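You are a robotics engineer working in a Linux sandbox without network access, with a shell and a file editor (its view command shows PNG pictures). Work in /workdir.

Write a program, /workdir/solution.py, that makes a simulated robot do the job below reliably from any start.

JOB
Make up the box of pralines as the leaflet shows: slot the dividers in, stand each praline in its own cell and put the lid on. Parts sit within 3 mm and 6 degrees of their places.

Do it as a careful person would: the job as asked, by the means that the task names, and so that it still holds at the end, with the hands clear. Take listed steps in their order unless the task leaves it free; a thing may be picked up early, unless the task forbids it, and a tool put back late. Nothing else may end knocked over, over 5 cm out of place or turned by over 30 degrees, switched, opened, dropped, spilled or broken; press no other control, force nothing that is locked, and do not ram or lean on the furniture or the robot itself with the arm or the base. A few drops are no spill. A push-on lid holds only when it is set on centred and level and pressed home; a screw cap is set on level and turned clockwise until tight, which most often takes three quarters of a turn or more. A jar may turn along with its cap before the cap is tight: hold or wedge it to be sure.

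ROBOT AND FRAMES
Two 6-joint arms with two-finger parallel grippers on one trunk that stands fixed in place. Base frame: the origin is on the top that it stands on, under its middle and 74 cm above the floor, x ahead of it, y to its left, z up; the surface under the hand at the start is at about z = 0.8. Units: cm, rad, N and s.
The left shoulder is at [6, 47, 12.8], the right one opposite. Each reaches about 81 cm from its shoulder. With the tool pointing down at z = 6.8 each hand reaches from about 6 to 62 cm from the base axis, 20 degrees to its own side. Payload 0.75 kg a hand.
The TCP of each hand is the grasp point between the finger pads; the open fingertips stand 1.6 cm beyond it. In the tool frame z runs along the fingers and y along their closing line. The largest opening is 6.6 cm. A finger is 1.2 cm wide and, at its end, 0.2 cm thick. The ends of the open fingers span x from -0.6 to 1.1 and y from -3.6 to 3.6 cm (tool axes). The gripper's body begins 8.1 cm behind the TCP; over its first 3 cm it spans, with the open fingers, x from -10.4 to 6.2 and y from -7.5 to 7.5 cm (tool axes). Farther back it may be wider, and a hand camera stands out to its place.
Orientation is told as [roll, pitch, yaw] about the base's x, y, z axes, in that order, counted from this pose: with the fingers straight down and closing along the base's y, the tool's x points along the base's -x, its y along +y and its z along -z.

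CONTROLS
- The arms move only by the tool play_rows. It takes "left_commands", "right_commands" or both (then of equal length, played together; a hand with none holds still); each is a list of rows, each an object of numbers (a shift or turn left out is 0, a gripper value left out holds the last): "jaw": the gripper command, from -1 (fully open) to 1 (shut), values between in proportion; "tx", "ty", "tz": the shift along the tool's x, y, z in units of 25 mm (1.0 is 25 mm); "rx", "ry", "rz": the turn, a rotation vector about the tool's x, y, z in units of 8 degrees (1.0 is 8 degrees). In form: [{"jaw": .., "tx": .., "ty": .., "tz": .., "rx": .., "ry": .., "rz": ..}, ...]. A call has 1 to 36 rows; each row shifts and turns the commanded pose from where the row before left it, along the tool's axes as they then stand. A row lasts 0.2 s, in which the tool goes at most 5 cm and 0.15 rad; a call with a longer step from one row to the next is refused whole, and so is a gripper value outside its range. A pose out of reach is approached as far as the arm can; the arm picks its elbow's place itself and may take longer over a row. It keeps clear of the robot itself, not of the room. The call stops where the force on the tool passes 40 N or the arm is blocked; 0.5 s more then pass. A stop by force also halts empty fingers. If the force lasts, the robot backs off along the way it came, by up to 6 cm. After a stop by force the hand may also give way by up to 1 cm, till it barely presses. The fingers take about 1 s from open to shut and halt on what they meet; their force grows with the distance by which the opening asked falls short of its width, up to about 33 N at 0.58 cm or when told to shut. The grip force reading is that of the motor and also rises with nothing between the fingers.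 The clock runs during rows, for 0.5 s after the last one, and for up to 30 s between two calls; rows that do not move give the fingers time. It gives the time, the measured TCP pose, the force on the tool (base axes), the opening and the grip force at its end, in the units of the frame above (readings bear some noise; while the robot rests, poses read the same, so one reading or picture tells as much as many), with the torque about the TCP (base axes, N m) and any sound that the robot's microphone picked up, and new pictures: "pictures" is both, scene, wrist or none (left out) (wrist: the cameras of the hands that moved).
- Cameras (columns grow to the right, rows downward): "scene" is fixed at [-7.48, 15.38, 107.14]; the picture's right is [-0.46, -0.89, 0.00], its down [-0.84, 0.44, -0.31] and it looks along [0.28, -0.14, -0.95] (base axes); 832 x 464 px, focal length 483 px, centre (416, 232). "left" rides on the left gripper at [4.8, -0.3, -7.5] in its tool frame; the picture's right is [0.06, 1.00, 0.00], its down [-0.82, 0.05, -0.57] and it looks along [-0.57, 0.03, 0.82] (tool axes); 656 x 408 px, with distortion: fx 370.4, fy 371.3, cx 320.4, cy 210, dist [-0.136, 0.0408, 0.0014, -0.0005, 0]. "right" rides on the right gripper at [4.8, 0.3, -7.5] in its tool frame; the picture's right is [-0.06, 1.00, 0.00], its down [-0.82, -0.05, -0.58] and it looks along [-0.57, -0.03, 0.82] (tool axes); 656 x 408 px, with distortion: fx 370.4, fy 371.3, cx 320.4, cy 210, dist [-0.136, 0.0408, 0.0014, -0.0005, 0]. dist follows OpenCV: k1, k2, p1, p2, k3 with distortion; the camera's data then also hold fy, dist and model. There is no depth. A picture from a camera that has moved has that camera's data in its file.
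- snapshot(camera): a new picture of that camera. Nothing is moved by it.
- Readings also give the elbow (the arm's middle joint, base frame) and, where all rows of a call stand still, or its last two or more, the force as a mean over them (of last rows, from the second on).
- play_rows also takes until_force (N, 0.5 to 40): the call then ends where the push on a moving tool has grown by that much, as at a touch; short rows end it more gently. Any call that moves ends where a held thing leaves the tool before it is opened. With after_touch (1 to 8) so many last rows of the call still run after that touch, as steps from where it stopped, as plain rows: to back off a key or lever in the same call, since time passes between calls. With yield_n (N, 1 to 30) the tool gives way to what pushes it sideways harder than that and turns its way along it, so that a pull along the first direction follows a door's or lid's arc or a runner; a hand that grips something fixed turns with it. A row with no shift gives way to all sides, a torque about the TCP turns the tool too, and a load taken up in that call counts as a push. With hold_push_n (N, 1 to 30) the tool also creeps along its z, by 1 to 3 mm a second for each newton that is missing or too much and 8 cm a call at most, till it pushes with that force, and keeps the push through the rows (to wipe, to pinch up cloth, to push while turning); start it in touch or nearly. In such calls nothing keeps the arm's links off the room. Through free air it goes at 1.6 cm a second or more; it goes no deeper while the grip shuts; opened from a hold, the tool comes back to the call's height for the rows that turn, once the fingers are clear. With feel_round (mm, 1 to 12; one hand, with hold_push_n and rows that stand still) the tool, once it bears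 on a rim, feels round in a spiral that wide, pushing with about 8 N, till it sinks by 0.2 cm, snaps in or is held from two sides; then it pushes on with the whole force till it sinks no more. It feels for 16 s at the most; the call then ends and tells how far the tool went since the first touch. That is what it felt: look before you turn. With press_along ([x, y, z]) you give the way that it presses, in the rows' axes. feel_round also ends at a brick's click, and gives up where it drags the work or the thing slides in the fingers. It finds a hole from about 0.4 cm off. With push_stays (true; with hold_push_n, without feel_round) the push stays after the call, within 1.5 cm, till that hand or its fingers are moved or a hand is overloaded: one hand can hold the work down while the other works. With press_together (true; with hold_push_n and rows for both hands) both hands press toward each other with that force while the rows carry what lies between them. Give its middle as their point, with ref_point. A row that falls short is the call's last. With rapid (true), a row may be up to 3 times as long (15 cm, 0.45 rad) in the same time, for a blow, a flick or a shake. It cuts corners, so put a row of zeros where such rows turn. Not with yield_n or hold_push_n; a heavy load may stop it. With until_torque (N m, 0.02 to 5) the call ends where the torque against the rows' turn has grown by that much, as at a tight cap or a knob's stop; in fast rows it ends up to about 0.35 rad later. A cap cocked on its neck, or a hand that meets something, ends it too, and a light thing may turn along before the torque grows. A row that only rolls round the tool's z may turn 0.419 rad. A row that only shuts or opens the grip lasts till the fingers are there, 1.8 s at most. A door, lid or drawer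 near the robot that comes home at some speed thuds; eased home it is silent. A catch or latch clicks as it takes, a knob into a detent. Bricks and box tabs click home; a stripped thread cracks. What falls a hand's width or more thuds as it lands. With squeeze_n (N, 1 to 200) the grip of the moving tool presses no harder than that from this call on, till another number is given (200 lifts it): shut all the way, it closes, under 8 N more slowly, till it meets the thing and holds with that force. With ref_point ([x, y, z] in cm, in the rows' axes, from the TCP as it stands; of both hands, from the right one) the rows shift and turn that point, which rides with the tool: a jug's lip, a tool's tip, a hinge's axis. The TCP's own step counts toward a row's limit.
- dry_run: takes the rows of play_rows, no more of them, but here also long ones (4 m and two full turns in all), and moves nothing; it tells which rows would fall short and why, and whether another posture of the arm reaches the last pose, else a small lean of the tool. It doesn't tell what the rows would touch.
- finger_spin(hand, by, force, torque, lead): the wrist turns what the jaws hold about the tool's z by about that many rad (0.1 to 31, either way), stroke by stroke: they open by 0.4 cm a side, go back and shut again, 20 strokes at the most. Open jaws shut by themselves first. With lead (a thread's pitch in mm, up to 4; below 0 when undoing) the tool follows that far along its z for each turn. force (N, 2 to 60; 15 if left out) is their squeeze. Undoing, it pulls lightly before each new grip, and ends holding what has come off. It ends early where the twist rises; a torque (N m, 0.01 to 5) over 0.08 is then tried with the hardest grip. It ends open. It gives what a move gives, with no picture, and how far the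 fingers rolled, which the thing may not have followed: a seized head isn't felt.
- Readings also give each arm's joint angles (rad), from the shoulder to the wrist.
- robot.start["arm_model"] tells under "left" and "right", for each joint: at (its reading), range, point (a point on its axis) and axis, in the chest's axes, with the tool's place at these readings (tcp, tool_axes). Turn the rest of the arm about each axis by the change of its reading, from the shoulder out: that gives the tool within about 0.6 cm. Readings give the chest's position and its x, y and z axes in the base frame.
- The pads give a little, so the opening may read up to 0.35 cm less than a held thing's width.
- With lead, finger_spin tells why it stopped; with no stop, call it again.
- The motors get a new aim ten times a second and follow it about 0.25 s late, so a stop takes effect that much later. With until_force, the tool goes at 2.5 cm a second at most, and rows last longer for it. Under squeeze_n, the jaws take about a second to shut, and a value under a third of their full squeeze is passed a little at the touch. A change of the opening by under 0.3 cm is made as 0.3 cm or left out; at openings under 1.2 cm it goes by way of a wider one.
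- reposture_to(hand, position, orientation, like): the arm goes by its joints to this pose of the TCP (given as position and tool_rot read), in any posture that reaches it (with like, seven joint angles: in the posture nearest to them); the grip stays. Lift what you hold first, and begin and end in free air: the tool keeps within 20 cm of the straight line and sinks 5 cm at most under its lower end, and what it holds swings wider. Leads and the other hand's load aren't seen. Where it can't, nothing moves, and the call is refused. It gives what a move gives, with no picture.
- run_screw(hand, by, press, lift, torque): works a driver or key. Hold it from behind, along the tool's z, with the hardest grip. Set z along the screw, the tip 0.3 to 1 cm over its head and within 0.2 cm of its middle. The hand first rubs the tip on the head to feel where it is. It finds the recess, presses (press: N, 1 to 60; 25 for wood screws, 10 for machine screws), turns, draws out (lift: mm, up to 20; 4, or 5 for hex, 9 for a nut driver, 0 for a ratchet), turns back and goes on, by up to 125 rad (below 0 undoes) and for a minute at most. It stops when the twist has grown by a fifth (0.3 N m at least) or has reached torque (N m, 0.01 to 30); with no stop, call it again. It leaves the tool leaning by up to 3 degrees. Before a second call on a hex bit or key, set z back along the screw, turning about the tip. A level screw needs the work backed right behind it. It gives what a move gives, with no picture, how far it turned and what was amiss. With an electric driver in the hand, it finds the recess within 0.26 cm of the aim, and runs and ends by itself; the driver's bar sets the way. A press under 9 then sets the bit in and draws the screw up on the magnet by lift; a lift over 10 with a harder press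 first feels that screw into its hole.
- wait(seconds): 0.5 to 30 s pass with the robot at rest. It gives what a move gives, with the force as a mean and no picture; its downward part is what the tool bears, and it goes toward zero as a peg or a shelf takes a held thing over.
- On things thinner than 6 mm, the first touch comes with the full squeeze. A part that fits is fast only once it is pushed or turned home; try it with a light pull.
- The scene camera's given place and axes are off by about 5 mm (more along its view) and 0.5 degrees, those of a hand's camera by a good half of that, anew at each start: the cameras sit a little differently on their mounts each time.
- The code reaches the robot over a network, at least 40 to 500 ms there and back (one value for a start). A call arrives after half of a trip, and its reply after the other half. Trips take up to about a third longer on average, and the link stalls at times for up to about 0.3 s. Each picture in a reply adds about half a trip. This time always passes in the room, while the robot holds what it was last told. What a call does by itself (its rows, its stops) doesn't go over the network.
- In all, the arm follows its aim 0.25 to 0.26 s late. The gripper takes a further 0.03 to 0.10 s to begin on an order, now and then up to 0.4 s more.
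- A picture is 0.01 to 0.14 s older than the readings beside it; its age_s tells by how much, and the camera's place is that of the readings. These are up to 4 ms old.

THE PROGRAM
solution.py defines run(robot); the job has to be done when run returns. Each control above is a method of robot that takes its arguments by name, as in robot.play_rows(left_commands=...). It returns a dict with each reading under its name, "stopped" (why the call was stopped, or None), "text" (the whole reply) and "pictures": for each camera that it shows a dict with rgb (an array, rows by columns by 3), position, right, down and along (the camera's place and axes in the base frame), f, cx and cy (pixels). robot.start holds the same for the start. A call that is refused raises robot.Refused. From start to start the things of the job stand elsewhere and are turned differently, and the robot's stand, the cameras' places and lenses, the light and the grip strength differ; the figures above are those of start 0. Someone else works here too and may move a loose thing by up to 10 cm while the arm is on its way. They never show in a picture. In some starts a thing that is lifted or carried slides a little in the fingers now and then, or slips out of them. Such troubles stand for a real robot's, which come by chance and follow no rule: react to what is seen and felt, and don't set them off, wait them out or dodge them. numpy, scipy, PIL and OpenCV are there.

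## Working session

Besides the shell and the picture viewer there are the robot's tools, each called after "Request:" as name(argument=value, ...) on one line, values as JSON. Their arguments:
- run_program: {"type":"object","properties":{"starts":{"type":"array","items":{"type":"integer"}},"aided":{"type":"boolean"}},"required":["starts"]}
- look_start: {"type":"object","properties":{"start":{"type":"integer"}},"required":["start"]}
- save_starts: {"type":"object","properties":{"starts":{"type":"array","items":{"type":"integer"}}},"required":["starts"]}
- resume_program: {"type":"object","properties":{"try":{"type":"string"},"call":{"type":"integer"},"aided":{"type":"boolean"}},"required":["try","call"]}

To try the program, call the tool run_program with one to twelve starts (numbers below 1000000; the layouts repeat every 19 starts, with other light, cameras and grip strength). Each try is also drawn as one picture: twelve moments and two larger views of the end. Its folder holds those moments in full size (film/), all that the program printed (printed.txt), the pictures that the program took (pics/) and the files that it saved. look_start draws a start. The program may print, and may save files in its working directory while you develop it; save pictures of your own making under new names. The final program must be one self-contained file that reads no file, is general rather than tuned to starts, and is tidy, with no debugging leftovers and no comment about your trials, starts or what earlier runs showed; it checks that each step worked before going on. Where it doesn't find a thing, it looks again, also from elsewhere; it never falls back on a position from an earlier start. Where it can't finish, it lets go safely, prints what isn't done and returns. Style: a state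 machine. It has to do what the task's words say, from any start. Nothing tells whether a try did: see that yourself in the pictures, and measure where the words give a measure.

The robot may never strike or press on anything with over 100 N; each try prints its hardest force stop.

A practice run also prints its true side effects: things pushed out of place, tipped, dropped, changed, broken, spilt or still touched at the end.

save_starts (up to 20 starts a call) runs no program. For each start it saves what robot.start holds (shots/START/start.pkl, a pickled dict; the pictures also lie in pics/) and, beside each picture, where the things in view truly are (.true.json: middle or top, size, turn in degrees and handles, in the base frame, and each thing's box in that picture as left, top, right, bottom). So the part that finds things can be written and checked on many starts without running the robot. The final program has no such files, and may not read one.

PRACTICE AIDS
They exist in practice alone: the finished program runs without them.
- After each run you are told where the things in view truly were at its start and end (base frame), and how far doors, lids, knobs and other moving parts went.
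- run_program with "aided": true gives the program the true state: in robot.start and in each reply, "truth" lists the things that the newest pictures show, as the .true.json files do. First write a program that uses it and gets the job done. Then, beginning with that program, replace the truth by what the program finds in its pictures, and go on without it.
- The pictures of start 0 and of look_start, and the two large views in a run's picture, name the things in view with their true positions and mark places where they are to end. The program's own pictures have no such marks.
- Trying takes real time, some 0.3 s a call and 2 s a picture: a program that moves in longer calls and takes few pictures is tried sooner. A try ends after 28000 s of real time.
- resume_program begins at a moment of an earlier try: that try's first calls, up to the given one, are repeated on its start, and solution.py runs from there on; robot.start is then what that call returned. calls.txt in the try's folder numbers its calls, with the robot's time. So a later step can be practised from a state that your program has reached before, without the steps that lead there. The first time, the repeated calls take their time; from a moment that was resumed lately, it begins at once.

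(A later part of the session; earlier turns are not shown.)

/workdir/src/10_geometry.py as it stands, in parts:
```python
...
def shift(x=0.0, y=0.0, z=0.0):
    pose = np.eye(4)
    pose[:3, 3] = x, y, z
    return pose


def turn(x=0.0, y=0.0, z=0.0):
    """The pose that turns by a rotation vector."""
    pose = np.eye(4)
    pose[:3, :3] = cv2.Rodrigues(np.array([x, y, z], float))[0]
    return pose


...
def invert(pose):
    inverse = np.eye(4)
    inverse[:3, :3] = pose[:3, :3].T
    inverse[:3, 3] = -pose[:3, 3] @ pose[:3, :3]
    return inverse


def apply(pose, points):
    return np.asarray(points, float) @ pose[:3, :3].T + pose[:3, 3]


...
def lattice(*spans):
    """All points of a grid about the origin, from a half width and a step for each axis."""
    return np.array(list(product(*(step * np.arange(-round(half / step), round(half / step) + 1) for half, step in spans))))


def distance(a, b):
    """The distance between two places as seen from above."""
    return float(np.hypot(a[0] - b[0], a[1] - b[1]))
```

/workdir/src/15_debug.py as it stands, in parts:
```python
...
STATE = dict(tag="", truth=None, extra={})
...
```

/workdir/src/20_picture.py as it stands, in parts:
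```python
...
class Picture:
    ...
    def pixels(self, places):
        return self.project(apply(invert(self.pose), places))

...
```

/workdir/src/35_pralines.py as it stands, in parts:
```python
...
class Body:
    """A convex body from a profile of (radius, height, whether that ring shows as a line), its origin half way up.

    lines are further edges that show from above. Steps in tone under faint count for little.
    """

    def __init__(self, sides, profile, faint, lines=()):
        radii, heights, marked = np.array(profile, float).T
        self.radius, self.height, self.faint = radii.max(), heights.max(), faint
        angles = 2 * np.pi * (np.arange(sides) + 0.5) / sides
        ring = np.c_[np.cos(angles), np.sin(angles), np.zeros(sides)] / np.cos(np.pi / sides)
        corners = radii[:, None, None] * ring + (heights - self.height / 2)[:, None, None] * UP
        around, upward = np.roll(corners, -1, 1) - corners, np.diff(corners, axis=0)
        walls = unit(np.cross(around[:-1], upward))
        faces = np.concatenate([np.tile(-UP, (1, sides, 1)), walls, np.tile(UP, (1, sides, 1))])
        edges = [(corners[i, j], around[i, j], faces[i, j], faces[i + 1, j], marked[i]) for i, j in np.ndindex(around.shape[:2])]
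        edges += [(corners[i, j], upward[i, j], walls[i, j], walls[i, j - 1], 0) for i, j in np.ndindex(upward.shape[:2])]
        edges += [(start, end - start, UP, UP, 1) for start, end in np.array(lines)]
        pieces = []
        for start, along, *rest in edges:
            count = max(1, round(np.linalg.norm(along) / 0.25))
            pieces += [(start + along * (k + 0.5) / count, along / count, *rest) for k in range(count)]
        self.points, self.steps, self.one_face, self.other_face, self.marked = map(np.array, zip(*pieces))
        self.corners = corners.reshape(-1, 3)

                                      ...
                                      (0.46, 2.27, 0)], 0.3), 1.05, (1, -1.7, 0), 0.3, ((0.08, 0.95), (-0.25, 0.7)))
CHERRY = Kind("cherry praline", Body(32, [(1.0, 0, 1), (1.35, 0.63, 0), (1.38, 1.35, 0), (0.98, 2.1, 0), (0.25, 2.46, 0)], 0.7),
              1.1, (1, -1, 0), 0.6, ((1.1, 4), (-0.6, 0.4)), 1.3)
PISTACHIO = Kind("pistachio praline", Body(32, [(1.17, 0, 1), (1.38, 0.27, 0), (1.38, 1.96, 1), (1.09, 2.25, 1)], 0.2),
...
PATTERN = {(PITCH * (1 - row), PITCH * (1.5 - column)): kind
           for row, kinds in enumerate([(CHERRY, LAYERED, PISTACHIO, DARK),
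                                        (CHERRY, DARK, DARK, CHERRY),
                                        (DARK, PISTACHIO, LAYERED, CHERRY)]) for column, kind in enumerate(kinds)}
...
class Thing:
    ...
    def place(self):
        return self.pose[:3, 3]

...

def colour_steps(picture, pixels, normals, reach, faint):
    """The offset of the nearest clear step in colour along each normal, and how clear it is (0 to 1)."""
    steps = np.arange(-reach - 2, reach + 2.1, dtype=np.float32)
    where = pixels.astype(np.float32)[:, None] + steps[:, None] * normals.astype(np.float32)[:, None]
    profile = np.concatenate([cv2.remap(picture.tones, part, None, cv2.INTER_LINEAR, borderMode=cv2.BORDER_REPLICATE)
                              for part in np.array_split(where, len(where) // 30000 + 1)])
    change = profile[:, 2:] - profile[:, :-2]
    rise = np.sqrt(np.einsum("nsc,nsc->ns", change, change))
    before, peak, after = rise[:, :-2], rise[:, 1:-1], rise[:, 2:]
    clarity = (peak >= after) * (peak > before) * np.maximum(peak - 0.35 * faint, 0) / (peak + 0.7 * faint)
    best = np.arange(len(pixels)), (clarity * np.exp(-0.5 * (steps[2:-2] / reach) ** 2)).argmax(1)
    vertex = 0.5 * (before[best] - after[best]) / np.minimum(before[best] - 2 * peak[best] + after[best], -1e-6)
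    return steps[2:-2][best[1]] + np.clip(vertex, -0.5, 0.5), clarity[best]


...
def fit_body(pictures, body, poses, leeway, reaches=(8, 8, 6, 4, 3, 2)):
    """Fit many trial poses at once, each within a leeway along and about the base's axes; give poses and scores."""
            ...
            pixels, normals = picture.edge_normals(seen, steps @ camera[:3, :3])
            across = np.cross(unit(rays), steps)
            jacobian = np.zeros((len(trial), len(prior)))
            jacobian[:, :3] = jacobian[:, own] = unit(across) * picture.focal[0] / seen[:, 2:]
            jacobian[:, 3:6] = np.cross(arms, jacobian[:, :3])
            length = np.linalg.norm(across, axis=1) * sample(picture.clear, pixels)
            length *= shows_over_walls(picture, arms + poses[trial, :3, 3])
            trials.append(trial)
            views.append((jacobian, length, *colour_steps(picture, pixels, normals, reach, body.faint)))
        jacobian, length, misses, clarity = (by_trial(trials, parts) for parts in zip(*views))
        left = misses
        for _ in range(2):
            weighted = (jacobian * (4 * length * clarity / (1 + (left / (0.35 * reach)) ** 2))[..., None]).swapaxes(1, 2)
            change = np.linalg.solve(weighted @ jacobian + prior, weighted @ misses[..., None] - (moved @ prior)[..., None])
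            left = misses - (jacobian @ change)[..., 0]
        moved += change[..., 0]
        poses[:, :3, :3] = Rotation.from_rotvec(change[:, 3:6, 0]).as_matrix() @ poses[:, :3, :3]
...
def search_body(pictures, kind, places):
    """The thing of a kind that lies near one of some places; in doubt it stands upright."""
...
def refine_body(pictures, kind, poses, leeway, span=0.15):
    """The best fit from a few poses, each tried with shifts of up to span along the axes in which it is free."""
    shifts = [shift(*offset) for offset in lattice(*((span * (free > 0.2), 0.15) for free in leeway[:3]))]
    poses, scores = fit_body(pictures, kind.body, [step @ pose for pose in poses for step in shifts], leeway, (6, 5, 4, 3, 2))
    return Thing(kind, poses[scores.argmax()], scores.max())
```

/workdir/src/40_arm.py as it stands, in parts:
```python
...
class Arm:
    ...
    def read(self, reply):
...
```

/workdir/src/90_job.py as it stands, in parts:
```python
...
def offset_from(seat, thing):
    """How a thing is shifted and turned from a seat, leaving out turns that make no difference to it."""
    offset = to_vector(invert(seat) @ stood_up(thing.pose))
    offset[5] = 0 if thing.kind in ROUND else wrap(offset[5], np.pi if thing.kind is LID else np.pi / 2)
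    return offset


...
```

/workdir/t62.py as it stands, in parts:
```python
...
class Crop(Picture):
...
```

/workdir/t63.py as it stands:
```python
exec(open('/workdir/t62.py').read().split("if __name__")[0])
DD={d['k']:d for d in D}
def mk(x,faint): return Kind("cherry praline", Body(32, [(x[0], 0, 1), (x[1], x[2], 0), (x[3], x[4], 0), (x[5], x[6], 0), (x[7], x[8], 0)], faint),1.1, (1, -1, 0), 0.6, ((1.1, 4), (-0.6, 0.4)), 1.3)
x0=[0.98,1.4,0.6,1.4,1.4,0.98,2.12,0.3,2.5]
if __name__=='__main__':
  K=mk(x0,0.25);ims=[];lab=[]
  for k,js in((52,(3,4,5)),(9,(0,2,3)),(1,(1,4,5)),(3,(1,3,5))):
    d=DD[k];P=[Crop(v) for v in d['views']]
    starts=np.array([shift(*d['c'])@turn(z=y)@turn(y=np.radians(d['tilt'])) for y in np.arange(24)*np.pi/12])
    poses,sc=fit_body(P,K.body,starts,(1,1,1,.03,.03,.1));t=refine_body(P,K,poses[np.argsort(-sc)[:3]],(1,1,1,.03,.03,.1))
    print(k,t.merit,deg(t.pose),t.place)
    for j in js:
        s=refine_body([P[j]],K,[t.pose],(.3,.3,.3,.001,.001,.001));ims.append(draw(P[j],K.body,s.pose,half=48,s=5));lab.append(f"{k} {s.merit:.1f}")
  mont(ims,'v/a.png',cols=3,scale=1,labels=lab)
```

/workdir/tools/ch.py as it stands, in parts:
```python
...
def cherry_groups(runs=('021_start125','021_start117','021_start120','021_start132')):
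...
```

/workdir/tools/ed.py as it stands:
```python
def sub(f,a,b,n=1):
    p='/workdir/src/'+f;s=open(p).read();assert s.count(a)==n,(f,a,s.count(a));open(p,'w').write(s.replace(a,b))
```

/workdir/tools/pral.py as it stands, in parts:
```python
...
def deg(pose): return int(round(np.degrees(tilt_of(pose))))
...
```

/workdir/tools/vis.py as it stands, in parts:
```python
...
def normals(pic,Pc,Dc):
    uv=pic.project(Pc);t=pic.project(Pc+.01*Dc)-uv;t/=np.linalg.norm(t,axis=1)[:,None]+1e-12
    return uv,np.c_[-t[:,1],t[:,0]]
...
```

View /workdir/v/a.png

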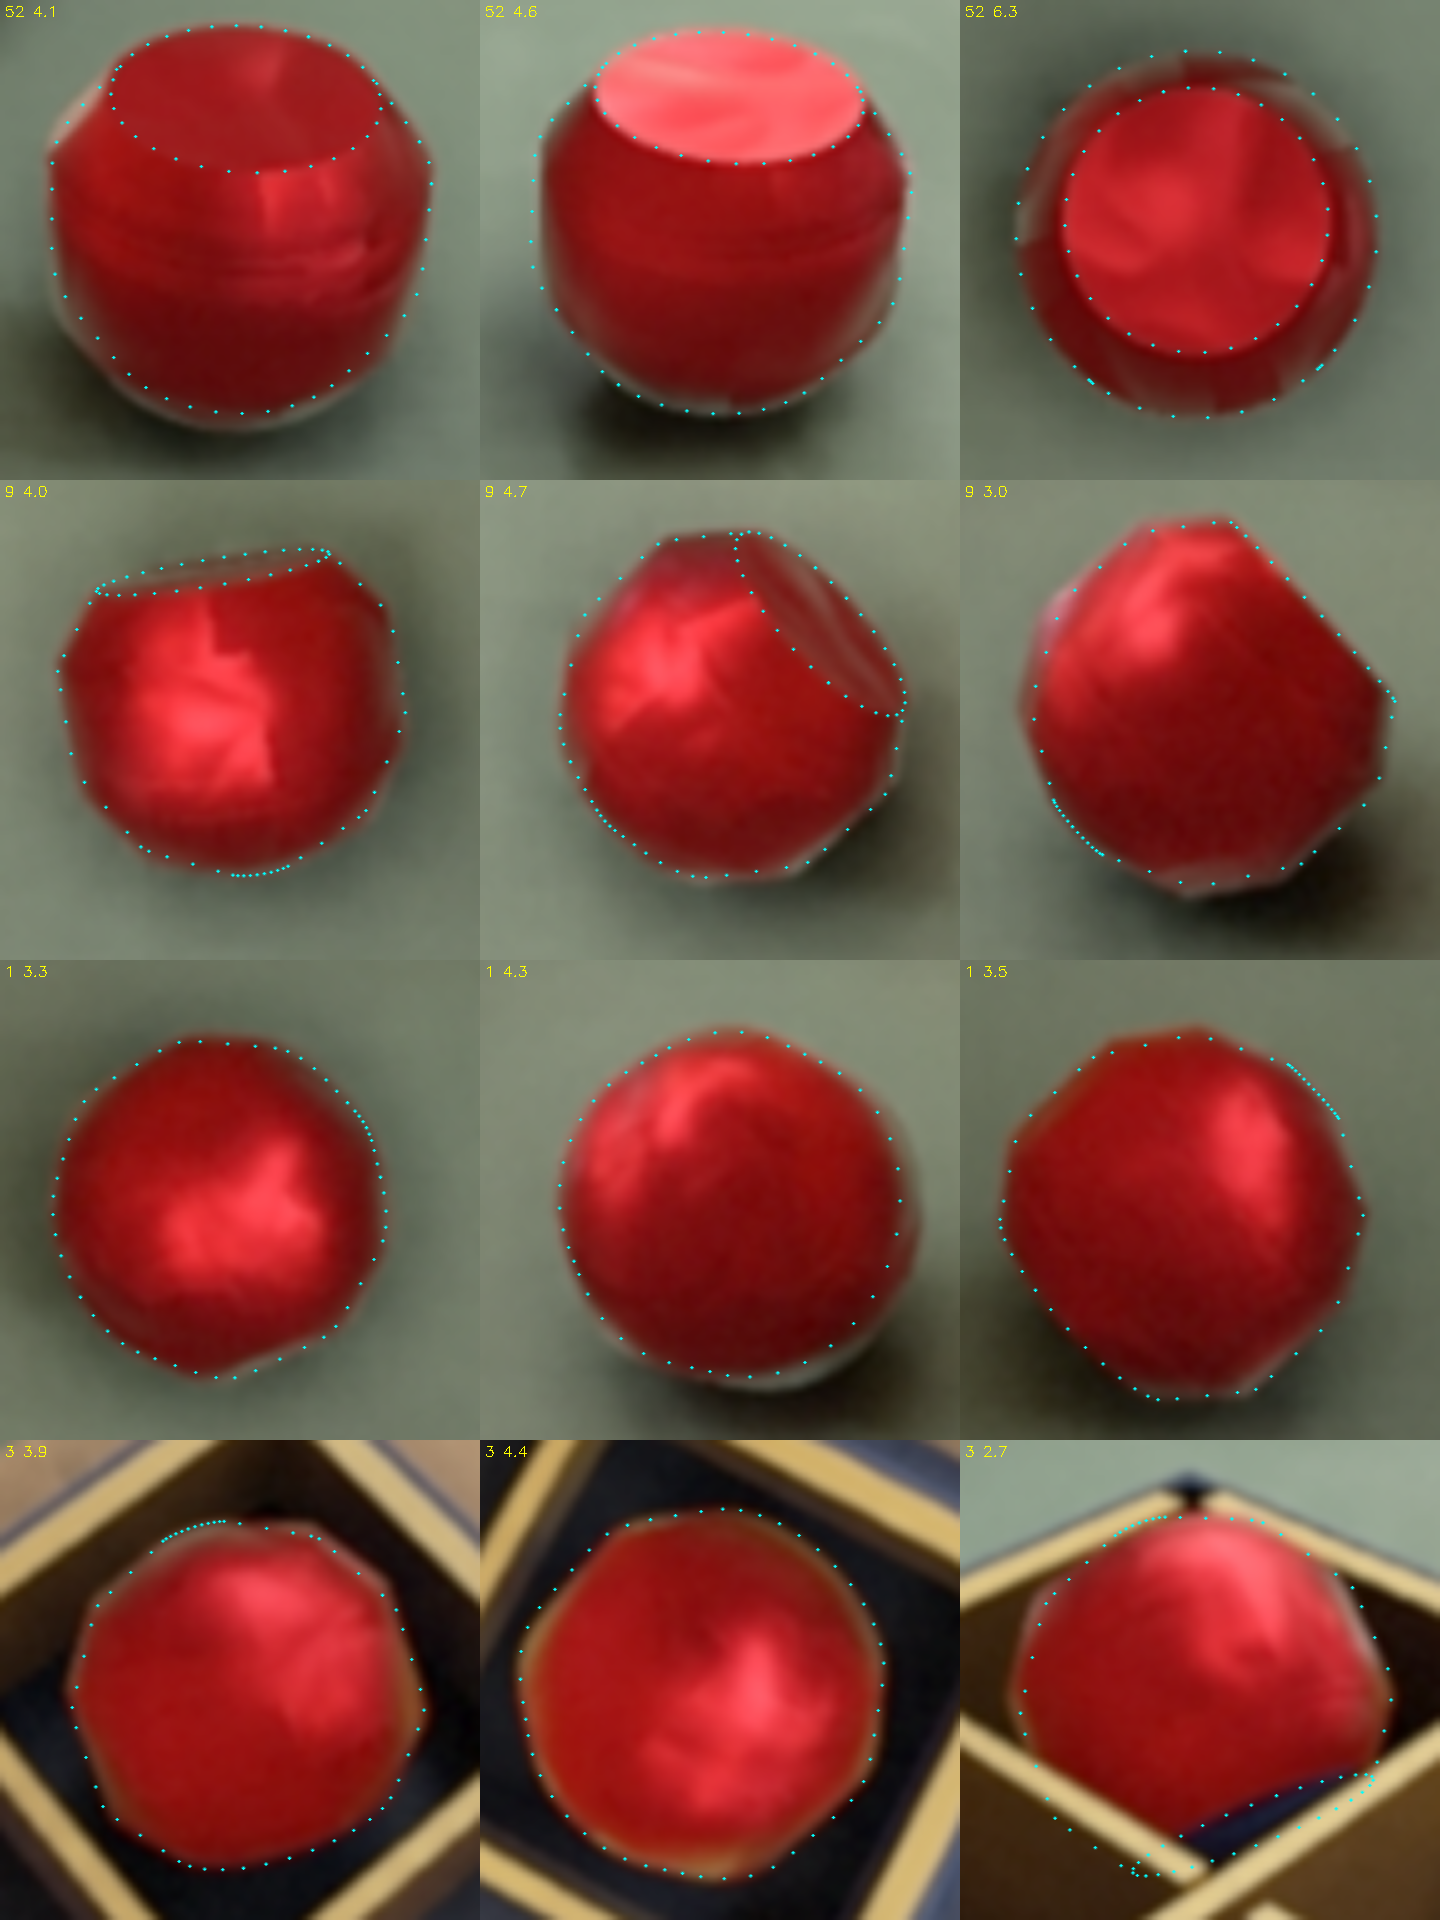

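```bash
cd /workdir && cat > t64.py <<'EOF'
exec(open('/workdir/t63.py').read().rsplit("if __name__",1)[0])
TONES={'sqrt':lambda r:np.sqrt(r+5),'lin':lambda r:r/18,'red':lambda r:(r*np.float32([1.6,.5,.5])/18),'sqrtred':lambda r:np.sqrt(r+5)*np.float32([1.6,.4,.4])}
def crops(d,tone,js=None):
    P=[Crop(v) for j,v in enumerate(d['views']) if js is None or j in js]
    for p in P: p.tones=TONES[tone](p.rgb)
    return P
def best_at(P,K,c,tilt,n=24):
    starts=np.array([shift(*(c+o))@turn(z=y)@turn(y=np.radians(tilt)) for y in np.arange(n if tilt%180 else 1)*2*np.pi/n for o in ([np.zeros(3)] if tilt%180 else lattice((.3,.3),(.3,.3),(.3,.3)))])
    lee=(1,1,.5,.002,.002,.1)
    poses,sc=fit_body(P,K.body,starts,lee);return refine_body(P,K,poses[np.argsort(-sc)[:3]],lee)
if __name__=='__main__':
    x1=[0.98,1.4,0.54,1.4,1.58,0.98,2.2,0.35,2.5]
    tone,faint=sys.argv[1],float(sys.argv[2]);K=mk(x1,faint);res={}
    for d in D:
        if d['tilt'] not in(0,51,52): continue
        P=crops(d,tone,(0,1,2));u=best_at(P,K,d['c'],0);t=best_at(P,K,u.place,52)
        res.setdefault((d['tag'][:4],d['tilt']>0),[]).append((d['k'],u.merit,t.merit,u.place[2]))
    for key,r in sorted(res.items()): print(tone,faint,key,' '.join(f"{k}:{a:.1f}{a-b:+.1f}" for k,a,b,z in r))
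EOF
export OMP_NUM_THREADS=1; (python t64.py sqrt 0.7; python t64.py sqrt .25;  python t64.py sqrtred .25) > o1 & (python t64.py lin 0.25; python t64.py red .25; python t64.py red .12) > o2; wait; cat o1 o2
```

```text
sqrt 0.7 ('cell', False) 7:4.7+1.7 8:4.7+1.7 16:4.5+1.7 17:2.8+0.7 25:3.4+1.2 26:3.5+0.8 29:4.0+1.2 30:2.6+0.4 32:3.7+0.9 33:2.7+0.7 41:4.3+1.4 42:3.8+0.9 45:4.0+1.2 46:3.8+0.7 48:4.5+1.5 49:3.9+0.8
sqrt 0.7 ('cell', True) 2:2.8-1.9 3:2.3-2.2 13:2.2-2.3 14:1.6-1.3 22:2.6-1.3 23:1.9-2.1 38:2.9-1.8 39:2.1-2.1
sqrt 0.7 ('insp', False) 0:2.2+0.3 4:1.8-0.3 6:1.8-0.3 15:2.1+0.4 20:1.5+0.3 24:1.6+0.2 28:1.1+0.1 31:1.3-0.1 36:1.8-0.3 40:2.0-0.1 43:2.4+0.0 47:1.8-0.2
sqrt 0.7 ('insp', True) 1:1.3-0.9 11:1.0-1.1 12:1.3-1.6 21:0.3-1.1 37:1.8-0.9
sqrt 0.25 ('cell', False) 7:5.8+1.8 8:5.7+1.9 16:5.6+1.7 17:3.5+0.7 25:4.5+1.5 26:4.6+1.0 29:5.1+1.4 30:3.2+0.4 32:4.7+1.0 33:3.4+0.7 41:5.1+1.6 42:4.7+1.0 45:4.8+1.1 46:4.6+0.6 48:5.3+1.6 49:4.9+1.0
sqrt 0.25 ('cell', True) 2:3.5-2.1 3:3.0-2.4 13:2.9-2.5 14:2.1-1.3 22:3.5-1.5 23:2.8-2.3 38:3.7-1.9 39:2.9-2.2
sqrt 0.25 ('insp', False) 0:3.3+0.6 4:2.7-0.3 6:2.7-0.2 15:3.2+0.5 20:2.5+0.4 24:2.5+0.3 28:2.0-0.1 31:2.3+0.1 36:2.3-0.6 40:2.9-0.1 43:3.3+0.1 47:2.7-0.1
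sqrt 0.25 ('insp', True) 1:2.3-1.0 11:1.9-1.2 12:2.0-1.8 21:1.1-1.1 37:2.4-0.9
sqrtred 0.25 ('cell', False) 7:5.9+2.1 8:5.8+2.0 16:5.7+2.0 17:3.6+0.8 25:4.8+1.5 26:5.0+1.2 29:5.2+1.5 30:3.2+0.5 32:5.0+1.3 33:3.5+0.7 41:5.4+1.8 42:5.0+1.4 45:5.0+1.5 46:4.8+1.1 48:5.5+1.9 49:5.1+1.3
sqrtred 0.25 ('cell', True) 2:3.2-2.4 3:2.6-2.8 13:2.6-2.9 14:2.0-1.6 22:3.3-1.7 23:2.5-2.7 38:3.3-2.3 39:2.8-2.5
sqrtred 0.25 ('insp', False) 0:3.6+0.9 4:3.0+0.6 6:3.4+0.6 15:3.8+1.2 20:3.3+1.2 24:3.3+0.8 28:1.8+0.2 31:3.4+1.0 36:3.6+0.7 40:3.1+0.4 43:3.3+0.3 47:4.0+1.0
sqrtred 0.25 ('insp', True) 1:2.2-1.0 11:1.7-1.4 12:1.6-1.9 21:1.6-1.3 37:2.5-1.2
lin 0.25 ('cell', False) 7:5.5+2.1 8:5.4+1.9 16:5.0+1.6 17:3.4+0.7 25:4.2+1.4 26:4.3+1.3 29:4.8+1.7 30:3.1+0.6 32:4.3+1.2 33:3.3+0.8 41:5.1+1.8 42:4.7+1.5 45:4.8+1.7 46:4.4+1.2 48:5.2+1.8 49:4.7+1.3
lin 0.25 ('cell', True) 2:3.2-2.2 3:2.5-2.7 13:2.4-2.8 14:1.9-1.4 22:3.0-1.7 23:2.4-2.7 38:3.3-2.2 39:2.7-2.5
lin 0.25 ('insp', False) 0:3.4+0.6 4:2.9-0.1 6:2.9-0.1 15:3.2+0.6 20:3.1+0.8 24:2.8+0.3 28:2.5+0.5 31:2.2-0.3 36:2.9-0.2 40:3.1+0.0 43:3.6+0.4 47:3.0-0.0
lin 0.25 ('insp', True) 1:2.3-1.0 11:1.9-1.2 12:2.1-2.1 21:1.5-1.8 37:2.4-1.4
red 0.25 ('cell', False) 7:5.7+2.3 8:5.7+2.1 16:5.4+2.0 17:3.6+0.8 25:4.6+1.6 26:4.8+1.4 29:5.1+1.8 30:3.3+0.6 32:4.9+1.5 33:3.5+0.8 41:5.3+1.9 42:5.1+1.6 45:5.0+1.8 46:4.8+1.4 48:5.4+2.0 49:5.2+1.5
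red 0.25 ('cell', True) 2:3.2-2.4 3:2.5-3.0 13:2.5-2.9 14:2.0-1.5 22:3.2-1.8 23:2.6-2.8 38:3.3-2.4 39:2.9-2.6
red 0.25 ('insp', False) 0:3.7+1.1 4:3.2+0.7 6:3.5+0.8 15:4.2+1.4 20:3.8+1.5 24:3.8+1.0 28:2.4+0.6 31:3.5+1.0 36:4.1+0.8 40:3.4+0.9 43:3.6+0.6 47:4.2+1.1
red 0.25 ('insp', True) 1:2.1-1.2 11:1.9-1.4 12:1.9-1.9 21:2.2-1.4 37:3.0-1.5
red 0.12 ('cell', False) 7:6.1+2.3 8:6.0+2.2 16:5.8+2.1 17:3.8+0.9 25:5.0+1.7 26:5.2+1.4 29:5.5+1.9 30:3.5+0.4 32:5.2+1.6 33:3.7+0.7 41:5.6+1.9 42:5.4+1.6 45:5.2+1.8 46:5.0+1.4 48:5.7+2.0 49:5.5+1.6
red 0.12 ('cell', True) 2:3.4-2.5 3:2.7-3.1 13:2.7-3.0 14:2.1-1.6 22:3.4-1.9 23:2.8-2.9 38:3.5-2.4 39:3.1-2.7
red 0.12 ('insp', False) 0:4.4+1.1 4:3.9+0.7 6:4.1+0.7 15:4.8+1.6 20:4.4+1.6 24:4.4+1.1 28:2.9+0.7 31:4.1+1.2 36:4.6+1.0 40:3.8+1.1 43:4.0+0.6 47:4.7+1.2
red 0.12 ('insp', True) 1:2.8-1.3 11:2.5-1.5 12:2.4-2.1 21:2.7-1.5 37:3.3-1.5
```

```bash
cd /workdir && cat > t65.py <<'EOF'
exec(open('/workdir/t64.py').read().rsplit("if __name__",1)[0])
x=np.array([0.98,1.4,0.54,1.4,1.58,0.98,2.2,0.35,2.5]);faint=.2
TONES['red']=lambda r:(r*np.float32([1.7,.3,.3])/18)
K=mk(x,faint);S=[]
for d in D:
    if d['k'] in(55,56,57) or d['k']%2!=int(sys.argv[1]): continue
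    P=crops(d,'red');t=best_at(P,K,d['c'],d['tilt']);S.append([P,t.pose])
def total(x):
    K=mk(x,faint);return np.mean([fit_body(P,K.body,[pose],(1,1,.5,.02,.02,.1),(4,3,2,2))[1][0] for P,pose in S])
best=total(x);print(best)
for step in(.04,.04,.02,.02,.01):
    for i in range(9):
        for sg in(1,-1):
            y=x.copy();y[i]+=sg*step;v=total(y)
            if v>best: best,x=v,y;break
    K=mk(x,faint)
    for s in S: s[1]=refine_body(s[0],K,[s[1]],(1,1,.5,.002,.002,.1)).pose
    best=total(x);print(best,x,flush=True)
EOF
export OMP_NUM_THREADS=1; python t65.py 0 > o1 & python t65.py 1 > o2; wait; cat o1 o2
```

```text
4.0105437753848605
4.0010300511039345 [0.98 1.4  0.54 1.4  1.58 1.02 2.2  0.35 2.46]
4.003084910056745 [0.98 1.4  0.5  1.4  1.58 1.02 2.2  0.39 2.46]
4.046760736789602 [1.   1.4  0.52 1.4  1.58 1.   2.2  0.39 2.48]
4.046485272031853 [1.   1.4  0.52 1.4  1.58 1.   2.2  0.37 2.48]
4.0268070481478295 [1.   1.4  0.51 1.4  1.57 1.   2.19 0.38 2.48]
4.127559056191086
4.153866460272309 [0.98 1.4  0.5  1.4  1.58 0.98 2.2  0.31 2.5 ]
4.158495532649229 [1.02 1.4  0.5  1.4  1.58 0.98 2.2  0.27 2.5 ]
4.1890224531231 [1.   1.4  0.5  1.4  1.58 0.98 2.2  0.27 2.5 ]
4.182284194085231 [1.   1.4  0.5  1.4  1.58 0.98 2.2  0.27 2.5 ]
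4.185549035009753 [1.   1.39 0.5  1.4  1.58 0.99 2.2  0.28 2.5 ]
```

```bash
cd /workdir && cat tools/ed.py && python - <<'EOF'
import sys;sys.path.insert(0,'tools')
from ed import sub
f='35_pralines'
import os
print(open('t37.py').read()[:1500])
EOF
sed -n 1,130p src/40_arm.py
```

```text
def sub(f,a,b,n=1):
    p='/workdir/src/'+f;s=open(p).read();assert s.count(a)==n,(f,a,s.count(a));open(p,'w').write(s.replace(a,b))
exec(open('tools/pral.py').read())
import json
def layout(L):
    T={}
    for f in glob.glob(f'shots/{L}/pics/*.true.json'):
        for t in json.load(open(f))['things']: T[t['name'],round(t['centre'][0]),round(t['centre'][1])]=t
    T=list(T.values());st=pickle.load(open(f'shots/{L}/start.pkl','rb'));arms=[Arm(FakeRobot(st),c) for c in('left','right')]
    bc=np.array({1:(21,0),6:(21,0),17:(31,-5),5:(31,-5),0:(31,5),4:(26,5)}.get(L,(31,10)))
    R=Room.__new__(Room);R.box=shift(*bc);R.leaflet=R.box@shift(21.5,-5);R.far_end=62 if bc[0]==21 else 69
    rel=MAP[...,:2]-bc
    def rect(c,h): return (np.abs(rel-c)<h).all(-1)
    bulky=rect((0,0),(8.6,10.6))|rect((0,-29.5),(10,12.5))|rect((-4.5,26),(7,5))|rect((35,-5),(13.5,20.5))|(MAP[...,1]<-55)|(MAP[...,0]<-6)
    for x,y,r in POSTS: bulky|=np.hypot(MAP[...,0]-x,MAP[...,1]-y)<(r+3 if y else 5)
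    R.gaps=distances_to(bulky)-distances_to(~bulky);R.elbow_room=distances_to(bulky)
    things=[]
    for t in T:
        k=t['name'].split()[0]
        if k in KN: things.append(Thing(KN[k],shift(*t['centre'])@turn(z=np.radians(t['yaw']))@turn(y=np.radians(t['tilt']))))
        elif 'lid' in t['name']: things.append(Thing(LID,shift(*t['centre'][:2],4.15)@turn(z=np.radians(t['yaw']))))
    return R,arms,things
if __name__=='__main__':
  for L in map(int,sys.argv[1:]):
    R,arms,things=layout(L);empty=dict(PATTERN);print('LAYOUT',L,R.box[:2,3],len(things))
    for kind in PRALINES+[LID]:
        for t in [t for t in things if t.kind is
# ---------------------------------------------------------------- arms

MOVING_JOINTS = [0, 1, 3, 4, 5, 6]
FRICTION = np.array([2.7, 11, 5, 3, 3, 2.5]) / 1000  # how far each joint trails its command
SAG = np.array([0, 15, 5, 0, 0, 0]) / 1000  # how far its load draws it off
WIDEST = 6.6
ROW_UNITS = np.repeat([2.5, np.radians(8)], 3)


class Chain:
    """The kinematics of one arm."""

    def __init__(self, model, chest):
        self.home = np.array(model["at"])[MOVING_JOINTS]
        self.limits = np.array(model["range"])[MOVING_JOINTS]
        self.points = np.array(model["point"])[MOVING_JOINTS] + chest
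        self.axes = unit(np.array(model["axis"])[MOVING_JOINTS])
        self.tool = shift(*(chest + model["tcp"]))
        self.tool[:3, :3] = Rotation.from_matrix(np.array(model["tool_axes"]).T).as_matrix()
        self.shoulder = self.points[1]
        self.wrist = apply(invert(self.tool), self.points[4])
        self.upper_arm, self.forearm = np.linalg.norm(np.diff(self.points[[1, 2, 4]], axis=0), axis=1)

    def links(self, joints):
        """How each link has moved from where it was at the start."""
        links = [np.eye(4)]
        for point, axis, angle in zip(self.points, self.axes, joints - self.home):
            link = turn(*(axis * angle))
            link[:3, 3] = point - link[:3, :3] @ point
            links.append(links[-1] @ link)
        return np.array(links[1:])

    def pose(self, joints):
        return self.links(joints)[-1] @ self.tool

    def jacobian(self, joints):
        links = self.links(joints)
        axes = np.einsum("nij,nj->ni", links[:, :3, :3], self.axes)
        points = np.einsum("nij,nj->ni", links[:, :3, :3], self.points) + links[:, :3, 3]
        return np.r_[np.cross(axes, (links[-1] @ self.tool)[:3, 3] - points).T, axes.T]

    def solve(self, pose, joints):
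        """The joint angles next to the given ones that put the tool at pose."""
        for _ in range(25):
            jacobian, error = self.jacobian(joints), difference(pose, self.pose(joints))
            step = np.linalg.solve(jacobian.T @ jacobian + 1e-5 * np.eye(6), jacobian.T @ error)
            joints = joints + step * 0.4 / max(0.4, np.abs(step).max())
            if np.abs(step).max() < 1e-4:
                break
        return joints

    def slack(self, pose):
        """How far the arm is from being stretched out with the tool at pose."""
        return self.upper_arm + self.forearm - np.linalg.norm(apply(pose, self.wrist) - self.shoulder)

    def reaches(self, pose, spare=0.8):
        """Whether a pose is well within the joints' ranges and away from a straight wrist."""
        wrist = apply(pose, self.wrist) - self.shoulder
        length, outward = np.linalg.norm(wrist), unit(wrist * [1, 1, 0])
        if length > self.upper_arm + self.forearm - spare or wrist @ outward < 10:
            return False
        pitch = np.arcsin(wrist[2] / length) - np.arccos(
            (length ** 2 + self.forearm ** 2 - self.upper_arm ** 2) / (2 * length * self.forearm))
        forearm = np.cos(pitch) * outward + np.sin(pitch) * UP
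        bend_axis = np.cross(forearm, pose[:3, 2])
        return (0.3 < np.arccos(forearm @ pose[:3, 2]) < 2.08 and bend_axis @ np.cross(UP, outward) > 0.15
                and unit(bend_axis) @ pose[:3, 1] > -0.9)

    def to_polar(self, pose):
        """A pose as radius, bearing and height about the shoulder, with the tool's lean and twist."""
        place = pose[:3, 3] - self.shoulder * [1, 1, 0]
        facing = turn(z=-bearing(place)) @ pose
        axis = np.cross(-UP, facing[:3, 2])
        lean = unit(axis) * np.arccos(np.clip(-facing[2, 2], -1, 1))
        twist = bearing(-(turn(*-lean) @ facing)[:3, 0])
        return np.array([np.hypot(*place[:2]), bearing(place), place[2], lean[0], lean[1], twist])

    def from_polar(self, polar):
        radius, angle, height, lean_x, lean_y, twist = polar
        return (on_table(*self.shoulder[:2], angle) @ shift(radius, 0, height) @ turn(lean_x, lean_y)
                @ turn(z=twist) @ POINTING_DOWN)


class Arm:
    """One arm, moved by true poses: its joint errors and the lag from friction are made up for."""

    def __init__(self, robot, name):
        self.robot, self.name = robot, name
        self.side = 1 if name == "left" else -1
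        self.chain = Chain(robot.start["arm_model"][name], np.array(robot.start["chest position"]))
        self.joint_errors = np.zeros(6)
        self.read(robot.start)
        self.command = self.joints
        self.ways = np.zeros(6)
        self.mount = to_pose(MOUNTS[name])
        self.room = None
        self.taken_at = None  # where the fingers shut on what they hold

    def read(self, reply):
        self.reading = shift(*reply[f"{self.name}_position"])
        self.reading[:3, :3] = Rotation.from_euler("xyz", reply[f"{self.name}_tool_rot"]).as_matrix()
        self.reading = self.reading @ POINTING_DOWN
        self.joints = self.chain.solve(self.reading, np.array(reply[f"{self.name}_joint angles"])[MOVING_JOINTS])
        self.opening = reply[f"{self.name}_opening"]
        self.push = reply[f"{self.name}_wrist_force"][2]
        self.grip_force = reply[f"{self.name}_grip_force"]  #D
        self.reply = reply  #D

    @property
    def pose(self):
        return self.chain.pose(self.joints + self.joint_errors)

    def play(self, rows, **options):
        for first in range(0, len(rows), 36):
            try:
                reply = self.robot.play_rows(**{f"{self.name}_commands": rows[first:first + 36]}, **options)
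            except self.robot.Refused as refusal:
                self.command = self.joints
                raise Setback(f"a move of the {self.name} arm was refused: {refusal}")
            self.read(reply)
            if reply["stopped"]:
                self.command = self.joints
                if "left the tool" in reply["stopped"]:
                    self.taken_at = None
                raise Setback(f"the {self.name} arm was stopped: {reply['stopped']}")

    def joints_for(self, pose):
        """The readings at which the tool is truly at a pose."""
        return self.chain.solve(pose, self.joints + self.joint_errors) - self.joint_errors
```

```bash
cd /workdir && python - <<'EOF'
import sys;sys.path.insert(0,'tools')
from ed import sub
f='35_pralines.py'
sub(f,'''    lines are further edges that show from above. Steps in tone under faint count for little.
    """

    def __init__(self, sides, profile, faint, lines=()):''','''    lines are further edges that show from above. Steps in tone under faint count for little.
    A body in foil mirrors its surroundings at its rim, so that its outline is sought in plain red.
    """

    def __init__(self, sides, profile, faint, lines=(), foil=False):''')
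sub(f,"self.radius, self.height, self.faint = radii.max(), heights.max(), faint","self.radius, self.height, self.faint, self.foil = radii.max(), heights.max(), faint, foil")
sub(f,'''Body(32, [(1.0, 0, 1), (1.35, 0.63, 0), (1.38, 1.35, 0), (0.98, 2.1, 0), (0.25, 2.46, 0)], 0.7),
              1.1, (1, -1, 0), 0.6, ((1.1, 4), (-0.6, 0.4)), 1.3)''','''Body(32, [(1.0, 0, 1), (1.4, 0.51, 0), (1.4, 1.58, 0), (0.99, 2.2, 0), (0.33, 2.49, 0)], 0.2, foil=True),
              1.1, (1, -1, 0), 0.6, ((1.1, 4), (-0.6, 0.4)), 2.0)''')
sub(f,"def colour_steps(picture, pixels, normals, reach, faint):","def colour_steps(picture, pixels, normals, reach, body):")
sub(f,'''    change = profile[:, 2:] - profile[:, :-2]
    rise = np.sqrt''','''    if body.foil:
        profile = profile ** 2 * np.float32([0.094, 0.02, 0.02])
    change = profile[:, 2:] - profile[:, :-2]
    rise = np.sqrt''')
sub(f,"np.maximum(peak - 0.35 * faint, 0) / (peak + 0.7 * faint)","np.maximum(peak - 0.35 * body.faint, 0) / (peak + 0.7 * body.faint)")
sub(f,"colour_steps(picture, pixels, normals, reach, body.faint)","colour_steps(picture, pixels, normals, reach, body)")
EOF
grep -n "colour_steps" src/*.py
cat > t66.py <<'EOF'
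exec(open('/workdir/tools/ch.py').read().split("if __name__")[0])
G=cherry_groups()[:56]
for k,g in list(enumerate(G))[int(sys.argv[1])::2]:
    P=g['pics']()[:3];t=g['truth']
    if g['tag']=='box views':
        box=P[0].box;T={tuple(np.round(t['centre'])):t for p in P for t in p.truth if 'cherry' in t['name']}
        bc=np.array([21,0]) if '120' in g['run'] else np.array([31,10])
        for cell in PATTERN:
            if PATTERN[cell] is CHERRY:
                seat=box@shift(*cell,CHERRY.seat_height);s=search_body(P,CHERRY,[seat[:3,3]]);t=min(T.values(),key=lambda t:distance(np.array(t['centre']),bc+cell))
                print(k,'BOX',g['cam'],t['tilt'],deg(s.pose),np.array(STATE['rival']),'err',10*(offset_from(seat,s)[:2]-(np.array(t['centre'][:2])-bc-cell)),'z',round(10*offset_from(seat,s)[2],1))
        continue
    if distance(g['place'],np.array(t['centre']))>2.6: continue
    s=search_body(P,CHERRY,[g['place']]);extra=''
    if g['tag']=='cell views':
        bc=np.array([21,0]) if '120' in g['run'] else np.array([31,10])
        rel=apply(invert(P[0].box),s.place);extra=f"err {10*(rel[:2]-(np.array(t['centre'][:2])-bc))} z {10*(rel[2]-CHERRY.seat_height):.1f}"
    print(k,g['tag'][:7],g['cam'],t['tilt'],deg(s.pose),np.array(STATE['rival']),extra,'WRONG' if abs(t['tilt']-deg(s.pose))>10 else '')
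EOF
export OMP_NUM_THREADS=1; python t66.py 0 > o1 & python t66.py 1 > o2; wait; cat o1 o2 | sort -n
```

```text
src/35_pralines.py:131:def colour_steps(picture, pixels, normals, reach, body):
src/35_pralines.py:189:            views.append((jacobian, length, *colour_steps(picture, pixels, normals, reach, body)))
0 inspect right 0 177 [  3.4    4.01 177.01]  WRONG
1 inspect right 52 51 [ 2.16  3.4  50.76]  
2 cell vi right 52 51 [ 3.22  5.91 51.37] err [-0.44  1.14] z 2.9 
3 cell vi left 52 52 [ 2.52  5.86 51.83] err [-0.47  1.31] z 3.1 
4 inspect right 0 0 [3.34 3.52 1.73]  
6 inspect right 0 0 [  3.44   3.92 175.62]  
7 cell vi right 0 0 [5.85 5.86 0.77] err [0.   0.44] z -0.3 
8 cell vi left 0 0 [5.81 5.81 0.65] err [0.12 0.33] z -0.2 
9 inspect right 124 123 [  1.4    4.72 123.22]  
10 inspect right 124 48 [ 1.46  2.23 48.03]  WRONG
11 inspect right 51 51 [ 2.24  3.41 50.85]  
12 inspect left 52 53 [ 1.64  3.68 52.56]  
13 cell vi left 52 52 [ 2.51  5.81 52.46] err [-0.12  0.21] z 3.0 
14 cell vi right 52 52 [ 1.95  3.7  52.17] err [-0.03 -0.02] z 2.8 
15 inspect left 0 0 [4.21 4.33 1.6 ]  
16 cell vi left 0 0 [5.58 5.64 0.96] err [ 0.16 -0.24] z 0.1 
17 cell vi right 0 0 [3.73 3.68 0.29] err [ 0.27 -0.25] z -0.1 
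18 BOX left 0 0 [  3.6    3.87 178.31] err [0.1  0.33] z -0.1
18 BOX left 0 0 [4.47 4.5  1.42] err [ 0.25 -0.2 ] z 0.0
18 BOX left 52 52 [ 2.62  4.06 51.95] err [0.5 0.5] z 3.1
18 BOX left 52 52 [ 2.73  4.86 51.73] err [ 0.64 -0.66] z 3.2
19 BOX right 0 0 [  3.4    3.44 169.97] err [ 0.29 -0.38] z -0.2
19 BOX right 0 0 [  4.32   4.74 174.89] err [0.16 0.36] z -0.2
19 BOX right 52 53 [ 2.79  3.56 52.61] err [ 0.81 -1.17] z 2.9
19 BOX right 52 54 [ 3.54  5.35 54.22] err [ 0.54 -0.05] z 2.7
20 inspect right 0 84 [ 0.52  1.09 84.25]  WRONG
21 inspect right 52 50 [ 2.27  4.03 49.91]  
22 cell vi right 52 53 [ 3.15  5.33 52.63] err [-0.54  0.29] z 3.0 
23 cell vi left 52 52 [ 2.61  5.78 52.19] err [-0.5   0.58] z 3.1 
24 inspect right 0 0 [3.87 3.98 2.73]  
25 cell vi right 0 0 [4.89 4.88 1.16] err [-1.14  1.46] z -0.3 
26 cell vi left 0 0 [5.09 5.09 0.46] err [-1.03  1.34] z -0.2 
27 inspect right 25 151 [  2.01   2.77 151.35]  WRONG
28 inspect left 0 0 [2.59 2.76 5.07]  
29 cell vi left 0 0 [5.26 5.26 0.35] err [-0.97  0.09] z 0.2 
30 cell vi right 0 0 [3.41 3.44 2.72] err [-1.18 -0.33] z 0.3 
31 inspect left 0 0 [3.97 3.97 1.  ]  
32 cell vi left 0 0 [5.08 5.06 1.07] err [0.76 0.52] z -0.2 
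33 cell vi right 0 0 [3.65 3.64 0.77] err [0.71 0.49] z 0.0 
34 BOX left 0 0 [ 3.13  3.28 60.96] err [0.21 0.17] z -0.6
34 BOX left 0 0 [3.89 3.92 1.56] err [0.08 0.12] z 0.1
34 BOX left 0 0 [4.18 4.24 1.18] err [0.76 0.54] z -0.1
34 BOX left 51 54 [ 2.29  3.16 54.35] err [0.66 1.  ] z 3.1
35 BOX right 0 0 [  3.32   3.4  176.21] err [0.92 0.33] z -0.1
35 BOX right 0 0 [ 3.1   3.41 57.51] err [0.5  0.27] z -0.6
35 BOX right 0 0 [4.06 4.08 1.43] err [-0.1   0.54] z -0.2
35 BOX right 51 52 [ 3.4   4.94 52.09] err [0.38 0.5 ] z 3.4
36 inspect right 0 0 [3.19 3.22 3.28]  
37 inspect right 52 51 [ 3.17  4.69 51.3 ]  
38 cell vi right 52 53 [ 3.22  5.85 52.54] err [-1.2  -0.18] z 2.8 
39 cell vi left 52 52 [ 2.89  5.89 52.18] err [-1.2   0.05] z 3.3 
40 inspect right 0 176 [  2.71   3.61 175.78]  WRONG
41 cell vi right 0 0 [5.46 5.44 1.11] err [-0.6  -0.16] z -0.3 
42 cell vi left 0 0 [5.23 5.2  0.56] err [-0.69 -0.32] z 0.2 
43 inspect right 0 177 [  3.06   3.89 177.34]  WRONG
45 cell vi right 0 0 [5.14 5.18 1.4 ] err [-0.57 -0.65] z -0.1 
46 cell vi left 0 0 [5.02 5.01 0.67] err [-0.63 -0.7 ] z -0.1 
47 inspect right 0 0 [4.09 4.14 1.2 ]  
48 cell vi right 0 0 [5.54 5.56 1.48] err [-0.86 -0.56] z -0.4 
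49 cell vi left 0 0 [5.27 5.33 1.11] err [-0.99 -0.62] z 0.0 
50 BOX left 0 0 [  3.66   3.86 138.78] err [-0.55 -0.36] z -0.4
50 BOX left 0 0 [  4.22   4.57 179.35] err [-0.54 -0.66] z -0.6
50 BOX left 0 0 [4.68 4.77 2.01] err [-0.97 -0.45] z 0.2
50 BOX left 52 135 [  2.84   4.02 135.08] err [-1.86  0.65] z 0.3
51 BOX right 0 0 [  3.37   3.63 144.49] err [-0.41 -0.39] z -0.4
51 BOX right 0 0 [  3.99   4.22 178.63] err [-0.84 -0.51] z -0.4
51 BOX right 0 0 [4.7  4.66 1.07] err [-0.65 -0.12] z -0.8
51 BOX right 52 52 [ 3.4   5.78 52.04] err [-1.14 -0.06] z 2.6
52 inspect left 180 180 [  2.55   6.98 179.9 ]  
53 inspect left 123 123 [  2.58   5.77 122.9 ]  
54 inspect left 124 138 [  1.44   2.25 137.53]  WRONG
55 inspect left 124 145 [  1.16   2.16 145.19]  WRONG
```

```bash
cd /workdir && cat > t67.py <<'EOF'
exec(open('/workdir/t62.py').read().split("if __name__")[0])
G0,G1,WR,RMAX,FAINT=map(float,sys.argv[1:6])
CHERRY.body.faint=FAINT
def colour_steps(picture, pixels, normals, reach, body):
    steps = np.arange(-reach - 2, reach + 2.1, dtype=np.float32)
    where = pixels.astype(np.float32)[:, None] + steps[:, None] * normals.astype(np.float32)[:, None]
    profile = np.concatenate([cv2.remap(picture.tones, part, None, cv2.INTER_LINEAR, borderMode=cv2.BORDER_REPLICATE)
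                              for part in np.array_split(where, len(where) // 30000 + 1)])
    change = profile[:, 2:] - profile[:, :-2]
    if reach<=RMAX:
        red,green=profile[:,1:-1,0],profile[:,1:-1,1]
        change[...,0]*=1+WR*np.clip((green/red-G0)/(G1-G0),0,1)
    rise = np.sqrt(np.einsum("nsc,nsc->ns", change, change))
    before, peak, after = rise[:, :-2], rise[:, 1:-1], rise[:, 2:]
    clarity = (peak >= after) * (peak > before) * np.maximum(peak - 0.35 * body.faint, 0) / (peak + 0.7 * body.faint)
    best = np.arange(len(pixels)), (clarity * np.exp(-0.5 * (steps[2:-2] / reach) ** 2)).argmax(1)
    vertex = 0.5 * (before[best] - after[best]) / np.minimum(before[best] - 2 * peak[best] + after[best], -1e-6)
    return steps[2:-2][best[1]] + np.clip(vertex, -0.5, 0.5), clarity[best]
rows=[]
for d in sorted(D,key=lambda d:d['tilt']):
    if d['tag'][:4]!='insp' or d['k']>55: continue
    P=[Crop(v) for v in d['views'][:3]];s=search_body(P,CHERRY,[d['place']]);u,f,a=STATE['rival']
    rows.append(f"{d['k']}:{d['tilt']}>{deg(s.pose)}({u:.1f},{f:.1f}@{a:.0f}){'XX' if abs(d['tilt']-deg(s.pose))>10 else ''}")
print(sys.argv[1:],' '.join(rows))
EOF
export OMP_NUM_THREADS=1; (python t67.py .55 .7 5 5 .7; python t67.py .55 .7 5 8 .7;python t67.py .55 .7 0 0 .7 ) > o1 & (python t67.py .55 .7 3 5 .7; python t67.py .6 .85 6 5 .7;python t67.py .6 .85 6 8 1 ) > o2; wait; cat o1 o2
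```

```text
['.55', '.7', '5', '5', '.7'] 0:0>0(3.9,3.9@0) 4:0>0(3.6,3.7@2) 6:0>0(3.8,3.8@2) 15:0>0(4.5,4.7@2) 20:0>90(0.8,1.6@90)XX 24:0>0(3.8,3.9@2) 28:0>0(2.8,3.1@5) 31:0>0(4.2,4.3@2) 36:0>0(4.1,4.0@4) 40:0>0(3.9,3.9@5) 43:0>0(3.8,4.0@4) 47:0>0(4.4,4.4@3) 27:25>29(2.3,3.2@29) 11:51>50(2.5,3.9@50) 1:52>49(2.6,3.8@49) 12:52>53(2.0,3.9@53) 21:52>54(2.3,3.3@54) 37:52>53(2.8,4.2@53) 53:123>123(2.7,5.3@123) 9:124>123(1.9,4.2@123) 10:124>123(2.1,4.4@123) 54:124>124(3.2,5.3@124) 55:124>124(3.1,5.1@124) 52:180>180(3.6,5.3@180)
['.55', '.7', '5', '8', '.7'] 0:0>0(3.9,3.9@1) 4:0>0(3.7,3.8@7) 6:0>0(3.8,3.8@5) 15:0>0(4.5,4.7@2) 20:0>0(2.9,2.5@84) 24:0>0(3.8,3.9@2) 28:0>0(2.8,3.1@5) 31:0>0(4.2,4.3@2) 36:0>0(4.1,4.0@3) 40:0>0(3.9,3.9@1) 43:0>0(3.8,3.9@4) 47:0>0(4.4,4.5@2) 27:25>29(2.4,3.2@29) 11:51>51(2.5,3.9@51) 1:52>53(2.6,3.7@53) 12:52>53(1.9,3.9@53) 21:52>53(2.3,3.4@53) 37:52>53(2.8,4.1@53) 53:123>123(2.7,5.3@123) 9:124>123(1.8,4.2@123) 10:124>123(2.1,4.4@123) 54:124>0(3.3,3.1@137)XX 55:124>0(2.9,3.4@146)XX 52:180>180(3.6,5.3@180)
['.55', '.7', '0', '0', '.7'] 0:0>0(2.2,2.3@10) 4:0>0(1.9,2.3@18) 6:0>0(1.9,2.3@18) 15:0>0(2.0,2.2@4) 20:0>0(0.8,0.7@73) 24:0>0(1.8,1.9@13) 28:0>0(1.3,1.7@2) 31:0>0(1.2,1.3@88) 36:0>18(1.9,2.5@18)XX 40:0>0(2.0,2.5@17) 43:0>0(2.4,2.5@18) 47:0>0(1.8,2.2@13) 27:25>34(0.9,1.6@34) 11:51>25(0.8,2.2@25)XX 1:52>50(1.2,2.3@50) 12:52>56(1.4,2.8@56) 21:52>34(0.2,1.7@34)XX 37:52>53(1.6,2.7@53) 53:123>123(1.6,3.9@123) 9:124>124(0.9,3.3@124) 10:124>124(1.0,3.2@124) 54:124>124(1.8,3.6@124) 55:124>124(1.8,3.7@124) 52:180>179(1.7,2.9@179)
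['.55', '.7', '3', '5', '.7'] 0:0>0(3.7,3.7@2) 4:0>0(3.2,3.2@3) 6:0>0(3.6,3.5@5) 15:0>0(4.1,4.2@2) 20:0>117(0.6,1.4@117)XX 24:0>0(3.6,3.6@2) 28:0>0(2.3,2.6@6) 31:0>0(3.4,3.5@0) 36:0>0(3.7,3.1@62) 40:0>0(3.5,3.6@5) 43:0>0(3.6,3.7@4) 47:0>0(4.1,4.2@3) 27:25>34(1.8,2.7@34) 11:51>50(1.9,3.4@50) 1:52>50(2.3,3.5@50) 12:52>56(1.6,3.5@56) 21:52>53(1.6,2.8@53) 37:52>47(2.4,3.7@47) 53:123>123(2.5,5.1@123) 9:124>123(1.5,4.0@123) 10:124>124(1.7,4.2@124) 54:124>124(2.9,5.1@124) 55:124>124(2.8,5.0@124) 52:180>180(3.4,4.8@180)
['.6', '.85', '6', '5', '.7'] 0:0>0(4.0,4.1@1) 4:0>0(3.9,3.9@3) 6:0>0(4.0,3.9@2) 15:0>0(4.7,4.8@2) 20:0>117(0.7,1.6@117)XX 24:0>0(4.0,4.2@2) 28:0>0(3.1,3.3@5) 31:0>0(4.5,4.7@3) 36:0>0(4.0,3.9@2) 40:0>0(4.1,4.1@2) 43:0>0(3.9,4.0@3) 47:0>0(4.5,4.6@1) 27:25>18(2.7,3.4@18) 11:51>51(3.0,4.2@51) 1:52>50(2.8,3.9@50) 12:52>54(2.2,4.0@54) 21:52>54(2.4,3.3@54) 37:52>58(3.2,4.1@58) 53:123>123(2.9,5.4@123) 9:124>124(2.2,4.4@124) 10:124>124(2.2,4.6@124) 54:124>124(3.5,5.3@124) 55:124>124(3.1,5.1@124) 52:180>180(4.0,5.2@180)
['.6', '.85', '6', '8', '1'] 0:0>0(3.6,3.7@2) 4:0>0(3.4,3.5@4) 6:0>0(3.5,3.5@5) 15:0>0(4.3,4.5@2) 20:0>0(2.2,1.4@58) 24:0>0(3.7,3.8@2) 28:0>0(2.6,2.9@5) 31:0>0(4.1,4.4@3) 36:0>0(3.6,3.6@2) 40:0>0(3.7,3.7@0) 43:0>0(3.6,3.7@3) 47:0>0(4.2,4.2@1) 27:25>12(2.4,3.0@12)XX 11:51>51(2.6,3.7@51) 1:52>50(2.4,3.5@50) 12:52>54(1.8,3.6@54) 21:52>50(2.1,2.9@50) 37:52>50(2.9,3.9@50) 53:123>123(2.6,4.7@123) 9:124>124(1.8,3.8@124) 10:124>124(1.9,4.0@124) 54:124>0(3.1,3.1@78)XX 55:124>125(2.8,4.6@125) 52:180>180(3.7,4.5@180)
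```

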